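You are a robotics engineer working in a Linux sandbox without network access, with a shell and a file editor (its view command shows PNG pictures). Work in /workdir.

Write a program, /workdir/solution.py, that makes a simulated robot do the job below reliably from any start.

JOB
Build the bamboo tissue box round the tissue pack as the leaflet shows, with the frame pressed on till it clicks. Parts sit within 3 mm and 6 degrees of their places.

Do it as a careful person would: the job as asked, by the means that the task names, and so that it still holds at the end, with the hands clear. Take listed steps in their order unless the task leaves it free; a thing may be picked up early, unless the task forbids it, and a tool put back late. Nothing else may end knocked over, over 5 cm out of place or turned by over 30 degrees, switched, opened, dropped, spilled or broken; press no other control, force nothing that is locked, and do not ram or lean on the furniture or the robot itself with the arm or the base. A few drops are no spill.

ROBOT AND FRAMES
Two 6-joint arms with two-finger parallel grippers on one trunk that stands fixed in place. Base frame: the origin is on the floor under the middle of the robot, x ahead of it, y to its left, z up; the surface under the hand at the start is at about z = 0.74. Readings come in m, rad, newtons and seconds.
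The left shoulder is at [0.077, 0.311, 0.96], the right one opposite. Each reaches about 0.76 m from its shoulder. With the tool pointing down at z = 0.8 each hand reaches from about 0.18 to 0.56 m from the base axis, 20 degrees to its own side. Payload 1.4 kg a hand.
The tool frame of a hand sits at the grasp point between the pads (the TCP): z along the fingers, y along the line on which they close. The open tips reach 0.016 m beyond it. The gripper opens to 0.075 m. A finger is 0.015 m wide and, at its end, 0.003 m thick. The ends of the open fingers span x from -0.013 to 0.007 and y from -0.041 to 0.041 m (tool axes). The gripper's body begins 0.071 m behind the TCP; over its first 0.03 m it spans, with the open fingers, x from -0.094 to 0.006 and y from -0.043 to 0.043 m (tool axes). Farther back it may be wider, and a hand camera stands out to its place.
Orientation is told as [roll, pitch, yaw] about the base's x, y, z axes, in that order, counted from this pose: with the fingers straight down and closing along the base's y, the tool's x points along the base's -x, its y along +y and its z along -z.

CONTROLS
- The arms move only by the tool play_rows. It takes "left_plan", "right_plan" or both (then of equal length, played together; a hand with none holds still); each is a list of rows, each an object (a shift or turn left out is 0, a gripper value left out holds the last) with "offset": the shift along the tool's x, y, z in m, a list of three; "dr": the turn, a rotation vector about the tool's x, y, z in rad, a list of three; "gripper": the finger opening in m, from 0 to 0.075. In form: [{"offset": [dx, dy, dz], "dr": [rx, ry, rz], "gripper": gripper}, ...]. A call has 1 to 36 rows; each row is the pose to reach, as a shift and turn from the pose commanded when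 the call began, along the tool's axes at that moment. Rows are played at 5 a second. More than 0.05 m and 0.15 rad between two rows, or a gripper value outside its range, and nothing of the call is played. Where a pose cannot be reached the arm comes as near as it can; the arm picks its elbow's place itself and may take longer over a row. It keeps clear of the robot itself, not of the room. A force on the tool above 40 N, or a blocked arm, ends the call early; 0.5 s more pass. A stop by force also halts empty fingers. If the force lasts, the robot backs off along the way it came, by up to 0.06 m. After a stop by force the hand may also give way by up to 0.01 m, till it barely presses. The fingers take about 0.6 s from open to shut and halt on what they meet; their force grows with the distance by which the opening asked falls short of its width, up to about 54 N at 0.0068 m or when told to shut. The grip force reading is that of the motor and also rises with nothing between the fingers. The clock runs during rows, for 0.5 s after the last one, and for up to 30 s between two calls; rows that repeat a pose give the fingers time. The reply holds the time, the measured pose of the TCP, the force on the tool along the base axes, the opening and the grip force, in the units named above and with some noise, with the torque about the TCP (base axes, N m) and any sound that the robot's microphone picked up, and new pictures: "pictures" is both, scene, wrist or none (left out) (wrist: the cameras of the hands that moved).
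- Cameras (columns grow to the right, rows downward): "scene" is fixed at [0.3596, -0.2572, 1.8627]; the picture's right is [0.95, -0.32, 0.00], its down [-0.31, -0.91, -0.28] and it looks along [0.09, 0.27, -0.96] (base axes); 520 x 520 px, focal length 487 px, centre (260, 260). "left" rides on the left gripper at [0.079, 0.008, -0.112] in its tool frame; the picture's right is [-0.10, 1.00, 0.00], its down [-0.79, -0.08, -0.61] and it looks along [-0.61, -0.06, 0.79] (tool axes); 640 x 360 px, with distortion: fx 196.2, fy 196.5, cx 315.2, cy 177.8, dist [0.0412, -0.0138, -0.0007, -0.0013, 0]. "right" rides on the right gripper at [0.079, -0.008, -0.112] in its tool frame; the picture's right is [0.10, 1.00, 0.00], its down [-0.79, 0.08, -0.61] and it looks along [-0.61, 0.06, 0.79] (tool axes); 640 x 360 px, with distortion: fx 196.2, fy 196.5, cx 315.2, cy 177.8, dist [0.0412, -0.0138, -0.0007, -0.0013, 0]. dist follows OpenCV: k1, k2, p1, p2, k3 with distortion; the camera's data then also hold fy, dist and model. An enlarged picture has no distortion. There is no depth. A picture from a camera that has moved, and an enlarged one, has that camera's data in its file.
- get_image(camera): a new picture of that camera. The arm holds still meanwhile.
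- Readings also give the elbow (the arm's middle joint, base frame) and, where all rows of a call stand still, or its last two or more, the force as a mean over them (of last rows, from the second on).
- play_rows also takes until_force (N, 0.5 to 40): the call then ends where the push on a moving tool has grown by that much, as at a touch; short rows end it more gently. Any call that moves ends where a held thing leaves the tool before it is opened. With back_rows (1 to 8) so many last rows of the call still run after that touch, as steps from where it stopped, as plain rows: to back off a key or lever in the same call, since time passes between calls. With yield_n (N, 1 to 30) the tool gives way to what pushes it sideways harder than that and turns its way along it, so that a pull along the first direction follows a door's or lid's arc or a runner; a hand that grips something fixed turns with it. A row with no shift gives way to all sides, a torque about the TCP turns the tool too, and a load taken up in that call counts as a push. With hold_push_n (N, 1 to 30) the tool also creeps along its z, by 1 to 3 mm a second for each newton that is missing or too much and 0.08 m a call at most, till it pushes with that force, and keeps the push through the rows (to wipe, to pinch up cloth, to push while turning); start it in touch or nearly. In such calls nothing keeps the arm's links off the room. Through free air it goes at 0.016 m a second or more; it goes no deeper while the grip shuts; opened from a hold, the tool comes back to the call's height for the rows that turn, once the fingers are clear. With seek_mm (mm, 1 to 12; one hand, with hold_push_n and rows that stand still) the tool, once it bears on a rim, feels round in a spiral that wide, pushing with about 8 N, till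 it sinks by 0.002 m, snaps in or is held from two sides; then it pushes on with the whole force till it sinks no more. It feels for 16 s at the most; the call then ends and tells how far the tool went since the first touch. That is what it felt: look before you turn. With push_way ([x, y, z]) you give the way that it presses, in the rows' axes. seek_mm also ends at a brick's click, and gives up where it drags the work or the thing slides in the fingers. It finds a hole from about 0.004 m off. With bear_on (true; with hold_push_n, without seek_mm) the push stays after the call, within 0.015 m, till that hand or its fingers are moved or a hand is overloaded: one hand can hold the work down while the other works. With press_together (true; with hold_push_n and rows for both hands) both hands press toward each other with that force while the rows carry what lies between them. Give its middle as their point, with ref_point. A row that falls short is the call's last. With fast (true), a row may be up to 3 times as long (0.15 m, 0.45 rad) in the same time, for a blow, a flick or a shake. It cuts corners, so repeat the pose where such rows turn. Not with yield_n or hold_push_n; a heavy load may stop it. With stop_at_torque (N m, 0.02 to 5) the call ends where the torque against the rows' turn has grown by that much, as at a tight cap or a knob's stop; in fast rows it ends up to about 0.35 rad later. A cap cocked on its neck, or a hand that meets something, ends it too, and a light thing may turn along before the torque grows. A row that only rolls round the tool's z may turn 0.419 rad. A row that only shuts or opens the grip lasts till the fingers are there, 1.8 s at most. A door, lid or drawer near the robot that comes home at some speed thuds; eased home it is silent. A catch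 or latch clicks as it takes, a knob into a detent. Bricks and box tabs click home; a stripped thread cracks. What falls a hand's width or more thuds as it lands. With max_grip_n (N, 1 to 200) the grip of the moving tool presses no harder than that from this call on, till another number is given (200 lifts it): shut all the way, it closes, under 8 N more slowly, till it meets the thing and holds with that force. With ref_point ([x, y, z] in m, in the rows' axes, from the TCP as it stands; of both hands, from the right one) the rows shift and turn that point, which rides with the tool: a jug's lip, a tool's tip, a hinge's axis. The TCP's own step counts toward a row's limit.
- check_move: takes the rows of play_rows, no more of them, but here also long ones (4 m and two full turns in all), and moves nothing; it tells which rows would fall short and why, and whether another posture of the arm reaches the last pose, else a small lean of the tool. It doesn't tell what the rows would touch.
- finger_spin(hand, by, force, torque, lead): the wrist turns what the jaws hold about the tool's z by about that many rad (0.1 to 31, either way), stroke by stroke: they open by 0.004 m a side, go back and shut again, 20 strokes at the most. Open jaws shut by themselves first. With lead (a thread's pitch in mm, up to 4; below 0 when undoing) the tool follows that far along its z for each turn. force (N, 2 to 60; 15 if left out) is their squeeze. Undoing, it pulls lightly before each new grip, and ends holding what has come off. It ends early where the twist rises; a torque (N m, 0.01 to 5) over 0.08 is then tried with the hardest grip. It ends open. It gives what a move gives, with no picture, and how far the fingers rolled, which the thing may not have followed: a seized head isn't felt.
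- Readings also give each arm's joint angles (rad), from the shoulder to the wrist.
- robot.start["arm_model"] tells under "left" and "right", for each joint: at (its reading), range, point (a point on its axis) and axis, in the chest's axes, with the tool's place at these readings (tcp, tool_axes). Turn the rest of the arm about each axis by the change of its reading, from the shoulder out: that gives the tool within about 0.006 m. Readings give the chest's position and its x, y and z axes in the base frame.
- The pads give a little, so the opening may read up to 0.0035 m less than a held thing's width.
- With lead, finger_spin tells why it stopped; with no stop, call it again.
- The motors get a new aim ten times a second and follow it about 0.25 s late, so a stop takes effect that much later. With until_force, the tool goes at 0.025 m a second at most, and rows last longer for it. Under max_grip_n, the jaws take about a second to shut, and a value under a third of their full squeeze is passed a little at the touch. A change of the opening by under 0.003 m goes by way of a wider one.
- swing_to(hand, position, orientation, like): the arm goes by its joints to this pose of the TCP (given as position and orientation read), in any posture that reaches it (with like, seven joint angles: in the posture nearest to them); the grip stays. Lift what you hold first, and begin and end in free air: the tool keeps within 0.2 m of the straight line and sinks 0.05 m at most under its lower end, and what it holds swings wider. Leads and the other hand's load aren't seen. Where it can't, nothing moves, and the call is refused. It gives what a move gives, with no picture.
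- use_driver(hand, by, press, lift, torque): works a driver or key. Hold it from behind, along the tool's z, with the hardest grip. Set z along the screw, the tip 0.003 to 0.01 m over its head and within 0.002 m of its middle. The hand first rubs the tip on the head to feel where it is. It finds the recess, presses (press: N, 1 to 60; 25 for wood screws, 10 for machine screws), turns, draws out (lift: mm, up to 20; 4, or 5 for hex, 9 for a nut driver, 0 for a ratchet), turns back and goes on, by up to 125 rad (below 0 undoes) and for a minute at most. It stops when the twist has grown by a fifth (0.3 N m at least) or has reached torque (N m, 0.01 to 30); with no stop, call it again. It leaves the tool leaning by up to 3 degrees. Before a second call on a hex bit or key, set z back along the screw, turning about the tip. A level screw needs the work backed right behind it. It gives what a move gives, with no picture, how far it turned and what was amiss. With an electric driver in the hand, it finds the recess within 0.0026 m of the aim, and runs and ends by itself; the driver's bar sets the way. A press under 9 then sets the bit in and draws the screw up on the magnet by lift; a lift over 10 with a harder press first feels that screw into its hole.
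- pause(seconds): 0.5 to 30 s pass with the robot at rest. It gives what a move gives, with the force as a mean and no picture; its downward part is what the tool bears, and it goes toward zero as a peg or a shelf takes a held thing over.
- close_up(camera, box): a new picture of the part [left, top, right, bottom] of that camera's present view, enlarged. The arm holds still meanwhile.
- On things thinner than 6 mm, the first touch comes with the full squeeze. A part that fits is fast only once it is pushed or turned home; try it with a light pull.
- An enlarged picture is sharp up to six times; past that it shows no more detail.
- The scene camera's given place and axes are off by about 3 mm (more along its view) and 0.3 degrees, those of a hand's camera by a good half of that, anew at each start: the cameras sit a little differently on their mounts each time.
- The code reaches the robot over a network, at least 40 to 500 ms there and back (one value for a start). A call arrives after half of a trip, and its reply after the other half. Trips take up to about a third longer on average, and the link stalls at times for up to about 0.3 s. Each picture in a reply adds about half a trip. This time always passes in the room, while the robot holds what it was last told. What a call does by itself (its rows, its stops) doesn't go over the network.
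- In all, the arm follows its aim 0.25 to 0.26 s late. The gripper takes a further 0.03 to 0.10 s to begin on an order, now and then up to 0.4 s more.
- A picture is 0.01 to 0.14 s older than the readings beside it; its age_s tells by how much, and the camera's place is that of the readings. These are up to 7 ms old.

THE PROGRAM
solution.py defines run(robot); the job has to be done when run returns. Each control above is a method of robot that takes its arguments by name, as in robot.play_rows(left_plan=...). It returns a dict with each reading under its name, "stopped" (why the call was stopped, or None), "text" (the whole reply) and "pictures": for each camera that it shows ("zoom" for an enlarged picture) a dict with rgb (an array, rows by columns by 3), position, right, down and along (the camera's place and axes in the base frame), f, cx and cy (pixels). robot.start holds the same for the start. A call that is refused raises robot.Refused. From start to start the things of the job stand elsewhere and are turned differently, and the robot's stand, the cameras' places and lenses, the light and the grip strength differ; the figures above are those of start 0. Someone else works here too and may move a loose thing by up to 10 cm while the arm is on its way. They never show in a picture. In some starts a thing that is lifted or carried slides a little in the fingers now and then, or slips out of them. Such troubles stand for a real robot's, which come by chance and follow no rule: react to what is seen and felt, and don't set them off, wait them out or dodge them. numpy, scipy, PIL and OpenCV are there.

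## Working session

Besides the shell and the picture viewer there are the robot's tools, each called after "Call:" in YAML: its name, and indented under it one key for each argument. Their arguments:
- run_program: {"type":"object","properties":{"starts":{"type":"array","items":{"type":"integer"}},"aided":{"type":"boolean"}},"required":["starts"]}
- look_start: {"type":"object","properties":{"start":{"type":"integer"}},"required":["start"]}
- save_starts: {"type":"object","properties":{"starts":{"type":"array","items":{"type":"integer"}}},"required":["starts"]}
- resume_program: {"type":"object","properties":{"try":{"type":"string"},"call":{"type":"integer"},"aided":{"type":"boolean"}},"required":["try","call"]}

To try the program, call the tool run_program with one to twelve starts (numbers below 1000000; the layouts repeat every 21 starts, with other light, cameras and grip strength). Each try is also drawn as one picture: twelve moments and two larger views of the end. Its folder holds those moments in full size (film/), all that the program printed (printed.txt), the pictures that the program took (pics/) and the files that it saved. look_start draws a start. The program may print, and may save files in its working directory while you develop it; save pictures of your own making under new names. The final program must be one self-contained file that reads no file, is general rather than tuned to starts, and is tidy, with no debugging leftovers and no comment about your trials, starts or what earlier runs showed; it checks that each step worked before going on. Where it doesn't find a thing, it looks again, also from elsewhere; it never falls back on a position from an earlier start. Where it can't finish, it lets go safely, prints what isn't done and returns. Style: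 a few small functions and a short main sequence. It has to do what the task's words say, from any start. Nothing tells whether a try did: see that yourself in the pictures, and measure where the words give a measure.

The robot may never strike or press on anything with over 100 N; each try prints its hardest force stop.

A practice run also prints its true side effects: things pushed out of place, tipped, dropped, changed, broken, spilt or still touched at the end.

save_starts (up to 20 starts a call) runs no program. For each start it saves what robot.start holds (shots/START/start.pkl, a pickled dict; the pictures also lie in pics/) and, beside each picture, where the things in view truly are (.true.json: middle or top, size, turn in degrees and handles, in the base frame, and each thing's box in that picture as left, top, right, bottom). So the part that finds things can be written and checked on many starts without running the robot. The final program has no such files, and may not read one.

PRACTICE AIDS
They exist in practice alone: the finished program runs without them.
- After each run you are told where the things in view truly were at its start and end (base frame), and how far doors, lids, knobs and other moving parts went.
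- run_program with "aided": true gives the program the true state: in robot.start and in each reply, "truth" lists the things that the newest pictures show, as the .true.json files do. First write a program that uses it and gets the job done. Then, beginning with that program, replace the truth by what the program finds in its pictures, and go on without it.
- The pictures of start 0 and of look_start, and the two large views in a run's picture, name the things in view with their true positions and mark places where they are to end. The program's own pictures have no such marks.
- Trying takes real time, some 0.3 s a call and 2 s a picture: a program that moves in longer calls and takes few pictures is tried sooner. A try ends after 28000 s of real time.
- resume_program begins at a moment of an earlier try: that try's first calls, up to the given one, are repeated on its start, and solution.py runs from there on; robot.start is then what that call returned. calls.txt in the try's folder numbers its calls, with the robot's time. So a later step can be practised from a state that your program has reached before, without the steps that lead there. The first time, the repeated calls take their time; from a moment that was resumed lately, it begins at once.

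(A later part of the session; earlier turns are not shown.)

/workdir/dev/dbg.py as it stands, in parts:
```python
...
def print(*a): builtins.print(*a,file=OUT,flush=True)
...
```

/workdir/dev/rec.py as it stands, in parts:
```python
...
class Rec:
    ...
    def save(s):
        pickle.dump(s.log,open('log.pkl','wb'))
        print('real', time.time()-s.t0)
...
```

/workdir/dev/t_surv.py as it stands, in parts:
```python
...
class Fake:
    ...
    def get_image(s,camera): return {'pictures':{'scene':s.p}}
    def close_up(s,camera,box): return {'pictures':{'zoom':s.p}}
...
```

```bash
cd /workdir && cat src/e_arm.py
```

```text
# ---------------------------------------------------------------- an arm that learns where its hand truly is

CRUISE = TABLE + 0.128
PLATFORM = np.array([0.17, 0.48, 0.865])
WIDE_OPEN = 0.075
ERROR_SPREAD = np.r_[[0.025] * 3, [0.05] * 3, [0.012] * 3, 0.006, 0.015, 0.002, [0.002] * 3, [0.008] * 3]
MODEL_NOISE = np.diag([0.0013] * 3 + [0.006] * 3) ** 2
OUTERMOST = np.vstack([HOUSING, blades(WIDE_OPEN)])
OUTERMOST = OUTERMOST[ConvexHull(OUTERMOST).vertices]
STICKING = np.array([0.0007] * 3 + [0.002] * 3)
IN_HAND = np.array([0.0006, 0.0003, 0.0004, 0.006, 0.012, 0.006])
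SLID, PUSHED = np.array([0.004, 0.0003, 0.004, 0.006, 0.06, 0.006]), np.array([0.012, 0.012, 0, 0, 0, 0.15])
PARKS = {"back": (0.01, 0.58, 0.97), "aside": (0.19, 0.67, 0.95), "laden": (0.29, 0.47, 0.93)}


def read_pose(reply, hand):
    return pose(reply[hand + "_position"], Rotation.from_euler("xyz", reply[hand + "_orientation"]).as_matrix() @ DOWN)


def tool_at(position, yaw=0.0, tilt=0.0, lean=0.0):
    """A tool pose from fingers-down: tilted about the closing line, leant across it, then turned."""
    return pose(position, rot(Z * yaw) @ rot(X * lean) @ rot(-Y * tilt) @ DOWN)


def in_platform(points):
    return (np.abs(points) < PLATFORM).all(axis=1).any()


class Arm:
    """Poses given to an arm are true ones; it converts them with a model of its errors fitted to its pictures."""

    def __init__(self, robot, bench, hand):
        self.robot, self.bench, self.hand = robot, bench, hand
        self.reading = self.command = read_pose(robot.start, hand)
        self.lens = robot.start["pictures"][hand]
        self.mount = inv(self.reading) @ camera_pose(self.lens)
        self.gap, self.force, self.heard = WIDE_OPEN, np.zeros(3), ""
        self.load, self.grasp, self.grip, self.first_grip = None, None, None, None
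        self.lag, self.adrift, self.parked, self.view = np.zeros(6), True, None, None
        self.shots, self.residue, self.covariance = [], np.zeros(6), np.diag(ERROR_SPREAD ** 2)
        self.set_errors(np.zeros(len(ERROR_SPREAD)))

    # the model: offsets of the joints, a shift that the joints share, a lean of the shoulder, an offset of the tool

    def set_errors(self, errors):
        shoulder = pose(SHOULDER[self.hand])
        self.errors = errors
        self.root = shoulder @ pose(matrix=rot(errors[9:12])) @ inv(shoulder)
        self.end = nudged(np.eye(4), errors[12:])

    def model(self, q):
        """The tool's pose at these readings, and how it changes with the errors."""
        shares = joint_shares(self.hand, q)
        tool, points, axes = chain(self.hand, q + self.errors[:6] + shares @ self.errors[6:9])
        tool = self.root @ tool @ self.end
        joints = twists(tool, apply(self.root, points), axes @ self.root[:3, :3].T)
        own_axes = np.kron(np.eye(2), tool[:3, :3].T)
        return tool, np.vstack([joints, shares.T @ joints, twists(tool, SHOULDER[self.hand], np.eye(3)), own_axes]).T

    def learn(self, reading, tool, noise):
        q = inverse(self.hand, reading)[0]
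        self.shots.append((q, tool, inv(MODEL_NOISE + noise)))
        for _ in range(2):
            information, pull = np.diag(ERROR_SPREAD ** -2.0), -self.errors / ERROR_SPREAD ** 2
            for angles, seen, weight in self.shots:
                expected, rates = self.model(angles)
                information = information + rates.T @ weight @ rates
                pull = pull + rates.T @ weight @ gap_between(seen, expected)
            self.covariance = inv(information)
            self.set_errors(self.errors + self.covariance @ pull)
        self.residue = gap_between(tool, self.model(q)[0])

    def true(self, reading):
        return nudged(self.model(inverse(self.hand, reading)[0])[0], self.residue)

    @property
    def tool(self):
        return self.true(self.reading)

    def joints(self, tool, rounds=0):
        """The readings for a tool pose, refined in rounds, and the room left: in rad at the joints' ends, in dm of reach."""
        bare, shift = inv(self.root) @ nudged(tool, -self.residue) @ inv(self.end), self.errors[6:9]
        out = tool[:3, 3] - SHOULDER[self.hand]
        gain = shift[:2] @ out[:2] / norm(out[:2])
        q, spare = inverse(self.hand, shifted(bare, -shift), abs(gain))
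        q = q - self.errors[:6]
        for _ in range(rounds):
            q = inverse(self.hand, bare, abs(gain) - gain)[0] - self.errors[:6] - joint_shares(self.hand, q) @ shift
        return q, min((q - Q_LOW).min(), (Q_HIGH - q).min(), 10 * (spare - 0.001))

    def room(self, tool):
        """The room left at a pose; none if the hand would meet the platform or the arm's own foot."""
        q, room = self.joints(tool)
        if room < -0.02 or tool[0, 3] > 0.38:
            return room
        points = apply(forward(self.hand, q), OUTERMOST)
        foot = norm(points[:, :2] - SHOULDER[self.hand][:2], axis=1) < 0.09
        return -1.0 if foot.any() or in_platform(points) else room

    # free space

    def fits(self, tool, gap, relief):
        """Whether the hand and the forearm keep clear of the things, and the fingers of the platform, at this pose."""
        if not (relief.clears(apply(tool, blades(gap))) and relief.clears(apply(tool, HOUSING), wide=True)):
            return False
        if tool[0, 3] < 0.33 and in_platform(apply(forward(self.hand, self.joints(tool)[0]), blades(gap))):
            return False
        elbow, wrist, hand = chain(self.hand, inverse(self.hand, tool)[0])[1][2:5]
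        spine = np.vstack([np.linspace(wrist, hand, 4), np.linspace(wrist, (wrist + elbow) / 2, 6)])
        return relief.clears((spine[:, None] + LINK).reshape(-1, 3), wide=True)

    def within_reach(self, tool, room=0.03):
        """This pose, drawn toward the shoulder or away from it as far as needed."""
        inward = (SHOULDER[self.hand] - tool[:3, 3]) * (1, 1, 0)
        inward *= math.copysign(1 / norm(inward), norm(inward) - 0.38)
        return next((t for t in (shifted(tool, inward * d) for d in np.arange(0, 0.2, 0.005)) if self.room(t) > room), None)

    def way_up(self, tool, cargo, righting=0.0):
        """Poses that raise the hand, and these points riding with it, above everything on the table; each may right it by a share."""
        rise = CRUISE - apply(tool, np.vstack([OUTERMOST, cargo]))[:, 2].min()
        poses = [tool]
        for _ in range(math.ceil(rise / 0.015)):
            poses.append(self.within_reach(nudged(poses[-1], np.r_[Z * 0.015, righting * np.cross(Z, poses[-1][:3, 2])]), 0.0))
            if poses[-1] is None:
                return None
        return poses

    def cargo(self):
        return apply(self.grip, np.vstack(self.load.shape.corners)) if self.load else np.zeros((0, 3))

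    # moving

    def note(self, reply):
        self.reading, self.gap = read_pose(reply, self.hand), reply[self.hand + "_finger_gap"]
        self.force = np.array(reply.get(self.hand + "_mean force", reply[self.hand + "_force"]))
        self.heard += " ".join(line for line in reply["text"].splitlines() if line.startswith("heard"))
        if self.load:
            self.load.pose = self.tool @ self.grip
        return reply

    def closed_on(self, grasp):
        return max(0.001, grasp.width - 0.006) < self.gap < grasp.width + 0.004

    def check_hold(self):
        if self.load and not self.closed_on(self.grasp):
            body, self.load = self.load, None
            self.bench.drop(body)
            self.set_gap(self.grasp.gap)
            raise Trouble(f"the {body.kind} slipped out")

    def play(self, readings, gap=None, **options):
        """Plays poses as they are read; tells why it stopped, if it did."""
        self.parked = None
        for first in range(0, len(readings), 36):
            way = [self.command] + readings[first:first + 36]
            steps = [inv(self.command) @ reading for reading in way[1:]]
            rows = [{"offset": step[:3, 3].tolist(), "dr": rotvec(step).tolist()} for step in steps]
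            if gap is not None:
                rows[0]["gripper"] = float(gap)
            reply = self.note(self.robot.play_rows(**{self.hand + "_plan": rows}, **options))
            self.command = way[-1]
            if "is now the measured one" in reply["text"]:
                self.command, self.adrift = self.reading, True
            elif reply["stopped"] or "out of reach" in reply["text"]:
                passed = [t for pair in zip(way, way[1:]) for t in between(*pair, 0.0005, 0.005)]
                self.command, self.adrift = min(passed, key=lambda t: norm(gap_between(t, self.reading) / STICKING)), True
            self.check_hold()
            if reply["stopped"]:
                return reply["stopped"]
        return None

    def follow(self, poses, pace=0.04, rest=0, gap=None, **options):
        readings = [self.command]
        for tool in poses:
            q, room = self.joints(tool, 4)
            if room < -0.1:
                raise Trouble("the way is out of reach")
            readings += between(readings[-1], forward(self.hand, np.clip(q, Q_LOW, Q_HIGH)), pace, 0.14)
        return self.play(readings[1:] + readings[-1:] * rest, gap, **options)

    def line(self, goal, pace=0.02, **options):
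        return self.follow(between(self.true(self.command), goal, pace), **options)

    def note_lag(self):
        """Notes, in free air, how far the hand hangs off its command, leaving out what is mere sticking."""
        lag = gap_between(self.true(self.command), self.tool)
        self.lag = lag - np.clip(lag, -STICKING, STICKING)

    def steer(self, goal, pace=0.004, **options):
        return self.line(nudged(goal, self.lag), pace, **options)

    def feel(self, goal, force):
        """Steers on till something holds the hand; a stop from which it gets on again was mere friction."""
        for _ in range(4):
            start = self.reading
            if not self.steer(goal, until_force=force):
                return True
            if norm(self.reading[:3, 3] - start[:3, 3]) < 0.002:
                break
        return False

    def set_gap(self, gap, **options):
        self.play([self.command], gap, **options)

    def settle(self, reading):
        """Commands a pose outright, in free air, so that the command is known again."""
        angles = Rotation.from_matrix(reading[:3, :3] @ DOWN).as_euler("xyz")
        self.note(self.robot.swing_to(hand=self.hand, position=reading[:3, 3].tolist(), orientation=angles.tolist()))
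        self.command, self.adrift = reading, False

    def travel(self, goal, gap=None):
        """Goes up, across above everything, and down to the goal."""
        tool, cargo = self.true(self.command), self.cargo()
        up, down = (self.way_up(end, cargo) or self.way_up(end, cargo, 0.08) for end in (tool, goal))
        if not (up and down):
            raise Trouble("no way up")
        start, end = self.joints(up[-1], 4)[0], self.joints(down[-1], 4)[0]
        count = math.ceil((np.abs(end - start).max() + np.abs(end - start).sum()) / 0.24)
        across = [nudged(self.model(q)[0], self.residue) for q in np.linspace(start, end, count + 1)[1:-1]]
        across = [(self.way_up(tool, cargo) or [tool])[-1] for tool in across]
        rise, onward = up[2::2] + up[-1:], across + down[-1:] + down[-3:0:-2] + [goal, goal]
        if gap is None or len(up) == 1:
            stopped = self.follow(rise + onward, gap=gap)
        else:
            stopped = self.follow(rise) or self.follow(onward, gap=gap)
        if stopped:
            raise Trouble(stopped)
        if self.adrift:
            self.settle(self.command)
        self.note_lag()

    def park(self, place="back"):
        position = np.array(PARKS["laden" if self.load else place]) * (1, SIDE[self.hand], 1)
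        out = position - SHOULDER[self.hand]
        if self.parked != place:
            self.travel(tool_at(position, math.atan2(out[1], out[0])))
            self.parked = place

    # looking

    def overview(self):
        return self.picture(apply(self.tool @ self.mount, [Z]), 640)

    def picture(self, points, least=160):
        """An enlarged view of these points, taken at rest."""
        self.note(self.robot.pause(seconds=0.5))
        self.check_hold()
        local = apply(inv(self.tool @ self.mount), points)
        pixels = self.lens["f"] * local[:, :2] / np.maximum(local[:, 2:], 0.02) + (self.lens["cx"], self.lens["cy"])
        box = box_round(np.vstack([pixels - 20, pixels + 20]), np.array([640, 360]), least, 16 / 9)
        picture = self.robot.close_up(camera=self.hand, box=box)["pictures"]["zoom"]
        self.given = inv(self.reading) @ camera_pose(picture)  # DEBUG
        return View(picture, self.tool @ self.mount)

    def find_fingers(self):
        """Finds where the camera sits on the hand, from the fingertips in its picture."""
        view = self.picture(apply(self.tool, [(0, -0.045, 0.01), (0, 0.045, 0.01)]), 150)
        hand = gripper(self.tool, WIDE_OPEN)
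        fit = Fit(view, hand, [Freedom(hand, self.tool, (0.0025, 0.0025, 0.0025, 0, 0, 0))])
        print("fingers", self.hand, round(fit.support(*hand), 2), fit.amount * 2.5, mm(gap_between(self.given, self.mount)))  # DEBUG
        if fit.support(*hand) < 0.6:
            return False
        offset = inv(self.tool) @ fit.motions()[0] @ self.tool
        self.mount = inv(offset) @ self.mount
        self.shots = [(q, seen @ offset, weight) for q, seen, weight in self.shots]
        return True

    def fit(self, view, things, focus, doubt, loose):
        """Fits the things and the part in hand; the first freedom stands for the error in the hand's own pose."""
        tool, held = self.tool, [self.load] if self.load else []
        freedoms = [Freedom(things, pose(tool[:3, 3]), doubt)]
        freedoms += [Freedom(self.bench.group(body), body.pose, loose.get(body, slack(body))) for body in things]
        freedoms += [Freedom(held, tool, loose.get(body, IN_HAND)) for body in held]
        return Fit(view, things + held + gripper(tool, self.gap), freedoms, [body for body in focus if body.kind in PANELS])

    def look(self, *focus, loose=(), least=320):
        """Fits the things in view to a picture of the focus; tells whether each of the focus was found."""
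        view = self.picture(np.vstack([body.points() for body in focus]), least)
        tool, rates, loose = self.tool, self.model(inverse(self.hand, self.reading)[0])[1], dict(loose)
        in_view = [body.base or body for body in self.bench.bodies if body in focus or view.inside(view.project(body.points()), -30).any()]
        things = [body for body in self.bench.without(self.load) if (body.base or body) in in_view]
        things.sort(key=lambda body: body.base is not None)
        doubt = np.linalg.cholesky(rates @ self.covariance @ rates.T + MODEL_NOISE)
        if self.load:
            self.load.pose = tool @ self.first_grip
        fit = self.fit(view, things, focus, doubt, loose)
        for body in [body for body in focus if not body.base and not body.fallen and body not in loose]:
            group = self.bench.group(body)
            for spread, enough in ((SLID, 1.0), (3 * SLID, 0.55)) if body is self.load else ((PUSHED, 0.8),):
                if fit.support(*group) > enough:
                    break
                wider = {**loose, body: spread}
                other = self.fit(view, things, focus, doubt, wider)
                print("   wide", body.kind, round(fit.support(*group), 2), round(other.support(*group), 2), round(other.score - fit.score, 1), mm(gap_between(inv(tool) @ other.pose_of(body), inv(tool) @ body.pose)))  # DEBUG
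                risen = body is self.load and body.kind not in PANELS and other.pose_of(body)[2, 3] > fit.pose_of(body)[2, 3]
                if other.support(*group) > fit.support(*group) + (0.3 if risen else 0.1) and other.score > fit.score + 3:
                    print("SHIFTED", body.kind)  # DEBUG
                    fit, loose = other, wider
        record(self, fit, focus)  # DEBUG
        needed = [0.3 if body is self.load else 0.62 if loose.get(body) is PUSHED else 0.45 for body in focus]
        if any(fit.support(*self.bench.group(body)) < share for body, share in zip(focus, needed)):
            return False
        back = inv(fit.motions()[0])
        found = [body for body in things if body in focus or not body.base and fit.support(*self.bench.group(body)) > 0.45]
        for body, at in [(body, back @ fit.pose_of(body)) for body in found]:
            self.bench.shift(body, at)
            if body.fallen and body in focus:
                self.bench.rest(body, body.points().mean(axis=0) - view.camera[:3, 3])
        if things:
            self.learn(self.reading, back @ tool, doubt @ inv(fit.information)[:6, :6] @ doubt.T)
        if self.load:
            self.grip = inv(tool) @ fit.pose_of(self.load)
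            self.first_grip = self.grip if self.load in loose else self.first_grip
            self.load.pose = self.tool @ self.grip
        self.view, view.camera = view, self.tool @ self.mount
        return True

    def calibrate(self):
        """Looks at the nearest things in several postures."""
        shoulder, fingers = SHOULDER[self.hand], False
        things = self.bench.all("stand", "rack", "board", "frame") or self.bench.bodies
        things = sorted(things, key=lambda body: norm(body.pose[:3, 3] - shoulder))[:2]
        postures = ((0, 0, 0), (1.4, 0, 0), (1.2, 0.2, -0.4), (0, 0.4, 0), (-1.4, 0, 0), (0.3, 0, 0), (-0.6, 0.2, 0))
        for (roll, tilt, lean), thing in zip(postures, itertools.cycle(things)):
            way = thing.pose[:3, 3] - shoulder
            tool = tool_at((0, 0, 0), math.atan2(way[1], way[0]) + roll * SIDE[self.hand], tilt, lean * SIDE[self.hand])
            camera = tool @ self.mount
            aim = camera[:3, 3] + camera[:3, 2] * (camera[2, 3] + 0.17) / -camera[2, 2]
            tool = shifted(tool, thing.pose[:3, 3] - aim)
            tool = self.within_reach(shifted(tool, X * max(0.0, 0.22 - tool[0, 3])), 0.15)
            if tool is None:
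                continue
            self.travel(tool, gap=WIDE_OPEN)
            fingers = fingers or self.find_fingers()
            self.look(thing, least=480)
            if fingers and len(self.shots) >= 5:
                return
        if len(self.shots) < 3:
            raise Trouble(f"the {self.hand} hand's camera does not find the kit")
```

```bash
cd /workdir && cat > dev/mp.py <<'E'
import sys
from PIL import Image, ImageDraw
run, cols, w = sys.argv[1], int(sys.argv[2]), int(sys.argv[3])
import glob
ims=[]
for n in sys.argv[4:]:
    f=glob.glob(f'runs/{run}/pics/{int(n):03d}_*.png')[0]
    im=Image.open(f).convert('RGB'); im=im.resize((w,int(w*im.height/im.width)))
    ImageDraw.Draw(im).text((3,3),n,fill=(255,255,0)); ims.append(im)
h=max(i.height for i in ims); rows=-(-len(ims)//cols)
M=Image.new('RGB',(cols*w,rows*h))
for k,i in enumerate(ims): M.paste(i,(k%cols*w,k//cols*h))
M.save('/tmp/a.jpg',quality=88)
E
python3 dev/mp.py 041_start333 3 600 473 476 480 483 489 493 496 510 517 522 525 532
```

```text
(no output)
```

View /tmp/a.jpg

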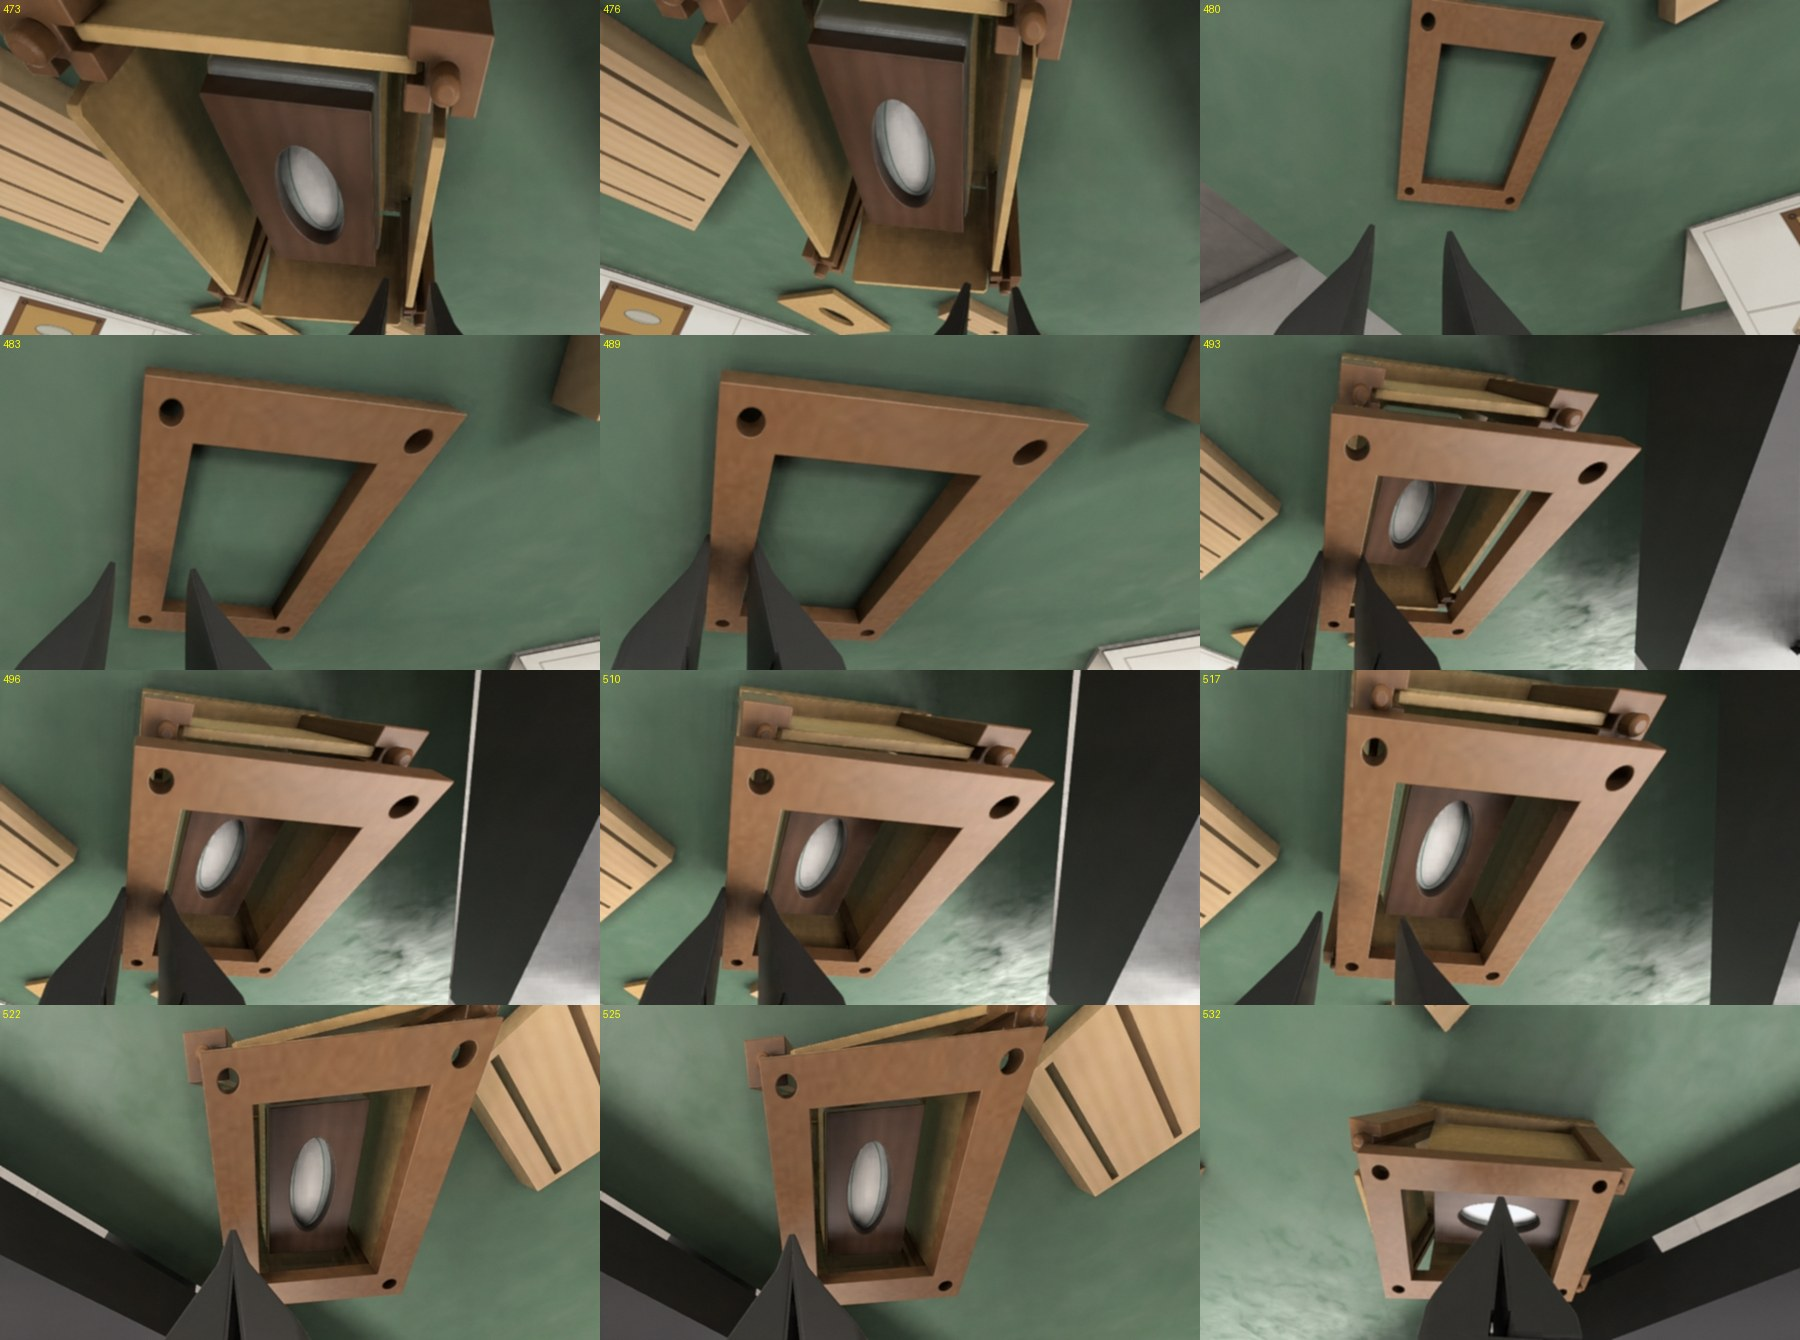

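```bash
cd /workdir && python3 dev/mp.py 041_start333 4 480 332 350 353 361 378 381 388 392 405 408 414 422 427 430 438 443 446 452 456 459 465 473; sed -n '318,428p' runs/041_start333/calls.txt | awk '{printf "%s:%s:%s ", $1,$2,substr($4,1,5)}'
```

```text
318:532.4:play_ 319:533.8:play_ 320:534.9:pause 321:534.9:close 322:536.9:play_ 323:544.8:play_ 324:545.9:pause 325:546.0:close 326:548.1:play_ 327:549.2:pause 328:549.3:close 329:550.9:play_ 330:552.7:play_ 331:553.7:play_ 332:555.3:play_ 333:556.4:pause 334:556.5:close 335:564.1:play_ 336:565.2:pause 337:565.3:close 338:567.6:play_ 339:568.7:pause 340:568.8:close 341:570.3:play_ 342:571.4:play_ 343:575.6:play_ 344:577.7:play_ 345:579.1:play_ 346:580.2:pause 347:580.3:close 348:582.4:play_ 349:589.6:play_ 350:590.7:pause 351:590.8:close 352:592.8:play_ 353:593.9:pause 354:594.0:close 355:595.1:play_ 356:597.0:play_ 357:598.0:play_ 358:599.6:play_ 359:600.7:pause 360:600.8:close 361:608.4:play_ 362:609.5:pause 363:609.6:close 364:612.9:play_ 365:614.0:pause 366:614.1:close 367:616.9:play_ 368:617.9:play_ 369:619.2:play_ 370:620.0:play_ 371:621.1:pause 372:621.2:close 373:623.9:play_ 374:624.9:play_ 375:629.4:play_ 376:631.2:play_ 377:632.6:play_ 378:633.7:pause 379:633.8:close 380:637.2:play_ 381:641.8:play_ 382:642.6:swing 383:643.7:pause 384:643.8:close 385:646.5:play_ 386:647.6:pause 387:647.6:close 388:649.0:play_ 389:650.8:play_ 390:651.8:play_ 391:654.0:play_ 392:655.8:play_ 393:657.2:play_ 394:658.3:pause 395:658.4:close 396:660.4:play_ 397:664.2:play_ 398:665.4:pause 399:665.5:close 400:667.6:play_ 401:668.7:pause 402:668.8:close 403:670.2:play_ 404:672.0:play_ 405:673.0:play_ 406:674.6:play_ 407:675.7:pause 408:675.8:close 409:684.8:play_ 410:685.8:play_ 411:686.9:pause 412:687.0:close 413:690.4:play_ 414:691.5:pause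 415:691.6:close 416:694.0:play_ 417:695.0:play_ 418:696.3:play_ 419:697.1:play_ 420:698.2:pause 421:698.3:close 422:700.7:play_ 423:701.7:play_ 424:706.1:play_ 425:707.1:play_ 426:708.5:play_ 427:709.6:pause 428:709.7:close 
```

View /tmp/a.jpg

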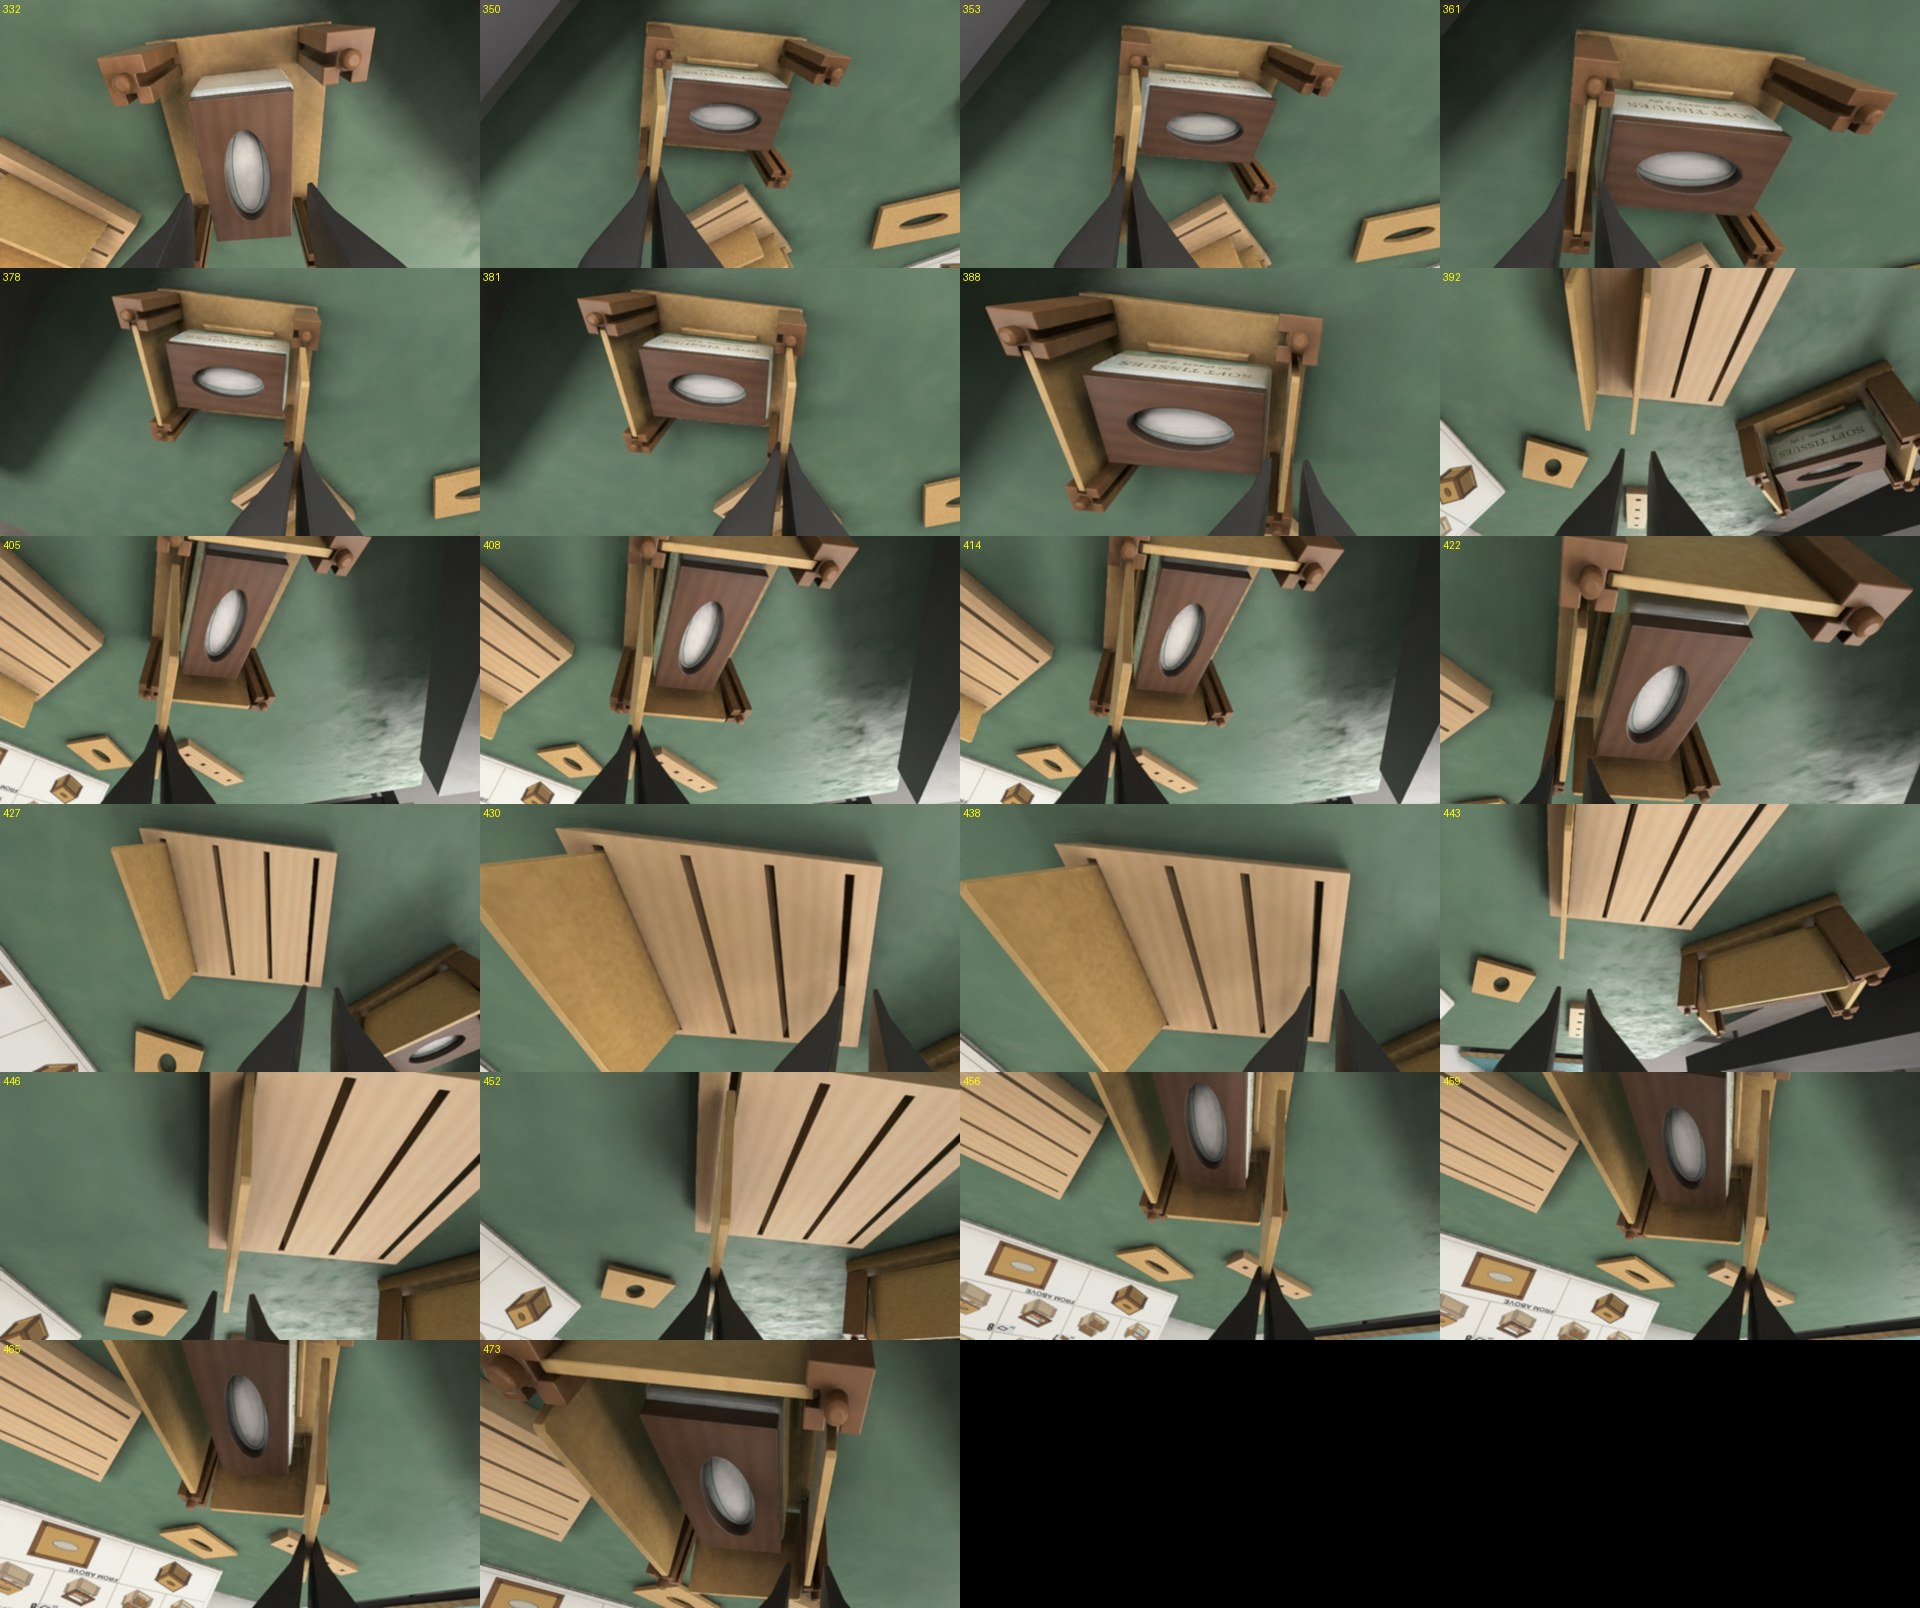

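```bash
cd /workdir && python3 dev/mp.py 041_start333 2 900 408 414 422 443 459 465 473 476
```

```text
(no output)
```

View /tmp/a.jpg

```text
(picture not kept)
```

```bash
cd /workdir && cp solution.py dev/solution_041.py && cat > solution.py <<'E'
def run(robot):
    def show(r):
        print({k: v for k, v in r.items() if k.startswith("right_")})
        for t in r.get("truth", []):
            print("  ", t)
    show(robot.start)
    show(robot.get_image(camera="right"))
    show(robot.get_image(camera="scene"))
    robot.close_up(camera="right", box=[160, 60, 480, 240])
    robot.close_up(camera="right", box=[260, 150, 420, 240])
E
cat src/b_shapes.py | head -120; grep -n "def slack" -A14 src/*.py
```

```text
# ---------------------------------------------------------------- shapes of the kit (drawn in mm)

TABLE = 0.74
GREEN, WOOD, WHITE, GREY, BEYOND = range(5)


def rectangle(length, width, x=0.0, y=0.0):
    return np.array([(1, -1), (1, 1), (-1, 1), (-1, -1)]) * (length / 2, width / 2) + (x, y)


def chamfered(length, width, cut):
    return np.array([corner - np.sign(corner) * step for k, corner in enumerate(rectangle(length, width))
                     for step in ((cut, 0), (0, cut))[::(-1) ** k]])


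def oval(length, width, x=0.0, y=0.0, sides=24):
    angles = np.arange(sides) * 2 * math.pi / sides
    return np.c_[np.cos(angles) * length / 2 + x, np.sin(angles) * width / 2 + y]


class Shape:
    """Points along the edges of a part, for finding it, and convex solids, for what it hides or hits."""

    def __init__(self, colour=WOOD):
        self.colour, self.solids, self.corners = colour, [], []
        self.edges = np.zeros((0, 14))

    def edge(self, start, end, face, other, smooth=False):
        start, end = np.array(start) / 1000, np.array(end) / 1000
        length = norm(end - start)
        count = max(1, round(length / (0.002 if length < 0.03 else 0.004)))
        points = start + np.outer((np.arange(count) + 0.5) / count, end - start)
        rest = np.r_[(end - start) / length, face, other, length / count, smooth]
        self.edges = np.vstack([self.edges, np.c_[points, np.tile(rest, (count, 1))]])
        return self

    def prism(self, outline, low, high, hole=False, top=True, foot=True, upright=True):
        after = np.roll(outline, -1, axis=0)
        along = after - outline
        normals = np.c_[along[:, 1], -along[:, 0], np.zeros(len(along))] / norm(along, axis=1)[:, None]
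        normals = -normals if hole else normals
        for a, b, normal, before in zip(outline, after, normals, np.roll(normals, 1, axis=0)):
            if top:
                self.edge((*a, high), (*b, high), normal, Z)
            if foot:
                self.edge((*a, low), (*b, low), normal, normal if hole else -Z)
            if upright and not hole:
                self.edge((*a, low), (*a, high), normal, before, smooth=normal @ before > 0.8)
        return self

    def hull(self, points):
        points = np.array(points) / 1000
        self.solids.append(np.unique(ConvexHull(points).equations.round(6), axis=0))
        self.corners.append(points)
        return self

    def solid(self, outline, low, high):
        return self.hull([(*p, z) for p in outline for z in (low, high)])

    def block(self, outline, low, high, **edges):
        return self.prism(outline, low, high, **edges).solid(outline, low, high)

    def ring(self, outer, inner, low, high):
        """Solids round an opening, both outlines having the same number of corners."""
        for k in range(len(outer)):
            self.solid([outer[k - 1], outer[k], inner[k], inner[k - 1]], low, high)
        return self


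CORNERS = np.array([(-64, -49), (64, -49), (64, 49), (-64, 49)])
STAND_PLACES, RACK_PLACES = (-82.5, -27.5, 27.5, 82.5), (-63, -21, 21, 63)


def make_board():
    shape = Shape().block(rectangle(150, 120), 0, 16)
    for x, y in CORNERS:
        shape.prism(rectangle(10.7, 10.7, x, y), 6, 16, hole=True, foot=False)
    for y in (-33, 33):
        shape.block(rectangle(70, 6, 0, y), 16, 22, foot=False)
    return shape


def make_post():
    """Origin under the shoulder; the grooves face +x and +y."""
    outline = np.array([(-10, -10), (10, -10), (10, -2.7), (5, -2.7), (5, 2.7), (10, 2.7), (10, 10), (2.7, 10),
                        (2.7, 5), (-2.7, 5), (-2.7, 10), (-10, 10)])
    shape = Shape().prism(outline, 0, 75, upright=False).block(rectangle(20, 20), 0, 75, top=False, foot=False)
    for side in (-2.7, 2.7):
        shape.edge((10, side, 0), (10, side, 75), X, X).edge((side, 10, 0), (side, 10, 75), Y, Y)
    shape.block(rectangle(10, 10), -8.7, 0, top=False).block(rectangle(7.4, 7.4), -10, -8.7, top=False, upright=False)
    shape.prism(oval(8, 8, sides=12), 75, 81.5, foot=False).solid(oval(8, 8, sides=6), 75, 81.5)
    return shape.block(oval(5, 5, sides=8), 81.5, 83, foot=False, upright=False)


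def make_stand():
    shape = Shape().block(rectangle(220, 50), 0, 18)
    for x in STAND_PLACES:
        shape.prism(rectangle(10.6, 10.6, x), 8, 18, hole=True, foot=False)
    return shape


def make_rack():
    shape = Shape().block(rectangle(132, 160), 0, 20)
    for y in RACK_PLACES:
        shape.prism(rectangle(122, 5.6, 0, y), 6, 20, hole=True, foot=False)
    return shape


def make_slotted(length, width, low, high, slot):
    shape = Shape().prism(rectangle(length, width), low, high).prism(oval(*slot), 0, high, hole=True)
    outer = np.array([(1, 0), (1, 1), (0, 1), (-1, 1), (-1, 0), (-1, -1), (0, -1), (1, -1)]) * (length / 2, width / 2)
    return shape.ring(outer, oval(*slot, sides=8) * 1.05, low, high)


def make_pack():
    """It is rounded and green along its foot, so only its white silhouette and the oval on top are looked for."""
    shape, waist, top = Shape(WHITE), chamfered(103, 57.4, 2), chamfered(99, 53.4, 2)
    along = np.roll(waist, -1, axis=0) - waist
src/d_bench.py:32:def slack(body):
src/d_bench.py-33-    """How far a body may lie from where it was last seen: shifts and turns along its own axes."""
src/d_bench.py-34-    return np.array(FALLEN if body.fallen else SLACK.get(body.kind, (1.2, 1.2, 0, 0, 0, 12))) / 1000
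src/d_bench.py-35-
src/d_bench.py-36-
src/d_bench.py-37-def levelled(at, height=TABLE):
src/d_bench.py-38-    return flat(*at[:2, 3], height, yaw_of(at))
src/d_bench.py-39-
src/d_bench.py-40-
src/d_bench.py-41-def as_packed(kind, at):
src/d_bench.py-42-    """A thing as it comes with the kit, with the parts that stand in it."""
src/d_bench.py-43-    body = Body(kind, at)
src/d_bench.py-44-    if kind == "stand":
src/d_bench.py-45-        return [body] + [Body("post", at @ flat(x / 1000, 0, 0.018), body) for x in STAND_PLACES]
src/d_bench.py-46-    if kind == "rack":
```

Call:
resume_program:
  try: "041_start333"
  call: 375
  aided: true

```text
start 333: the program ran to its end; ended at 630 s after 4 calls; force stops 0; side effects: kit panel2 is still touched; picture: runs/042_start333/film.png
truly, at the start (base frame, m): floor board middle [0.46, 0.102, 0.751], turned 74.0 degrees; grooved post middle [0.496, 0.41, 0.794], turned -87.0 degrees; grooved post middle [0.499, 0.355, 0.794], turned 3.0 degrees; grooved post middle [0.502, 0.3, 0.794], turned 3.0 degrees; grooved post middle [0.506, 0.245, 0.794], turned 93.0 degrees; short panel middle [0.452, -0.095, 0.783], turned -90.0 degrees; short panel middle [0.494, -0.095, 0.783], turned -90.0 degrees; long panel middle [0.536, -0.095, 0.783], turned -90.0 degrees; long panel middle [0.578, -0.095, 0.783], turned -90.0 degrees; tissue pack middle [0.683, 0.307, 0.765], turned -19.0 degrees; press plate middle [0.609, 0.494, 0.745], turned 78.0 degrees; slotted lid middle [0.664, 0.147, 0.747], turned 69.0 degrees; box frame middle [0.582, -0.296, 0.746], turned 143.0 degrees; post stand middle [0.501, 0.327, 0.749], turned -87.0 degrees; panel rack middle [0.515, -0.095, 0.75], turned -90.0 degrees
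truly, at the end (base frame, m): floor board middle [0.303, 0.003, 0.751], turned 45.0 degrees; grooved post middle [0.288, -0.081, 0.794], turned -135.0 degrees; grooved post middle [0.389, 0.016, 0.794], turned -46.0 degrees; grooved post middle [0.309, 0.088, 0.794], turned 45.0 degrees; grooved post middle [0.22, -0.011, 0.793], turned 135.0 degrees; short panel middle [0.254, -0.046, 0.793], turned 134.0 degrees; short panel middle [0.348, 0.052, 0.803], turned 137.0 degrees; long panel middle [0.336, -0.033, 0.8], turned -135.0 degrees; long panel middle [0.578, -0.095, 0.783], turned -90.0 degrees; tissue pack middle [0.302, 0.003, 0.781], turned -135.0 degrees; press plate middle [0.302, 0.004, 0.811], turned 45.0 degrees; slotted lid middle [0.664, 0.147, 0.747], turned 69.0 degrees; box frame middle [0.582, -0.296, 0.746], turned 143.0 degrees; panel rack middle [0.515, -0.095, 0.75], turned -90.0 degrees; post stand middle [0.501, 0.327, 0.749], turned -86.0 degrees
w': 143.0, 'tilt': 0, 'foot_top_z': [0.74, 0.752]}
   {'name': 'panel rack', 'centre': [0.515, -0.095, 0.75], 'size': [0.132, 0.16, 0.02], 'yaw': -90.0, 'tilt': 0, 'foot_top_z': [0.74, 0.76]}
   {'name': 'post stand', 'centre': [0.501, 0.327, 0.749], 'size': [0.22, 0.05, 0.018], 'yaw': -86.0, 'tilt': 0, 'foot_top_z': [0.74, 0.758]}
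{}
   {'name': 'floor board', 'centre': [0.303, 0.003, 0.751], 'size': [0.15, 0.12, 0.022], 'yaw': 45.0, 'tilt': 0, 'foot_top_z': [0.74, 0.762]}
   {'name': 'grooved post', 'centre': [0.288, -0.081, 0.794], 'size': [0.02, 0.02, 0.093], 'yaw': -135.0, 'tilt': 8, 'foot_top_z': [0.746, 0.841]}
   {'name': 'grooved post', 'centre': [0.389, 0.016, 0.794], 'size': [0.02, 0.02, 0.093], 'yaw': -46.0, 'tilt': 9, 'foot_top_z': [0.746, 0.842]}
   {'name': 'grooved post', 'centre': [0.309, 0.088, 0.794], 'size': [0.02, 0.02, 0.093], 'yaw': 45.0, 'tilt': 9, 'foot_top_z': [0.747, 0.842]}
   {'name': 'grooved post', 'centre': [0.22, -0.011, 0.793], 'size': [0.02, 0.02, 0.093], 'yaw': 135.0, 'tilt': 7, 'foot_top_z': [0.746, 0.841]}
   {'name': 'short panel', 'centre': [0.254, -0.046, 0.793], 'size': [0.087, 0.004, 0.074], 'yaw': 134.0, 'tilt': 8, 'foot_top_z': [0.756, 0.831]}
   {'name': 'short panel', 'centre': [0.348, 0.052, 0.803], 'size': [0.087, 0.004, 0.074], 'yaw': 137.0, 'tilt': 1, 'foot_top_z': [0.765, 0.841]}
   {'name': 'long panel', 'centre': [0.336, -0.033, 0.8], 'size': [0.117, 0.004, 0.074], 'yaw': -135.0, 'tilt': 1, 'foot_top_z': [0.761, 0.838]}
   {'name': 'long panel', 'centre': [0.578, -0.095, 0.783], 'size': [0.117, 0.004, 0.074], 'yaw': -90.0, 'tilt': 0, 'foot_top_z': [0.746, 0.82]}
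   {'name': 'tissue pack', 'centre': [0.302, 0.003, 0.781], 'size': [0.104, 0.058, 0.05], 'yaw': -135.0, 'tilt': 0, 'foot_top_z': [0.756, 0.806]}
   {'name': 'press plate', 'centre': [0.302, 0.004, 0.811], 'size': [0.1, 0.056, 0.01], 'yaw': 45.0, 'tilt': 0, 'foot_top_z': [0.806, 0.816]}
   {'name': 'slotted lid', 'centre': [0.664, 0.147, 0.747], 'size': [0.122, 0.092, 0.014], 'yaw': 69.0, 'tilt': 0, 'foot_top_z': [0.74, 0.754]}
   {'name': 'box frame', 'centre': [0.582, -0.296, 0.746], 'size': [0.15, 0.12, 0.012], 'yaw': 143.0, 'tilt': 0, 'foot_top_z': [0.74, 0.752]}
   {'name': 'panel rack', 'centre': [0.515, -0.095, 0.75], 'size': [0.132, 0.16, 0.02], 'yaw': -90.0, 'tilt': 0, 'foot_top_z': [0.74, 0.76]}
   {'name': 'post stand', 'centre': [0.501, 0.327, 0.749], 'size': [0.22, 0.05, 0.018], 'yaw': -86.0, 'tilt': 0, 'foot_top_z': [0.74, 0.758]}
```

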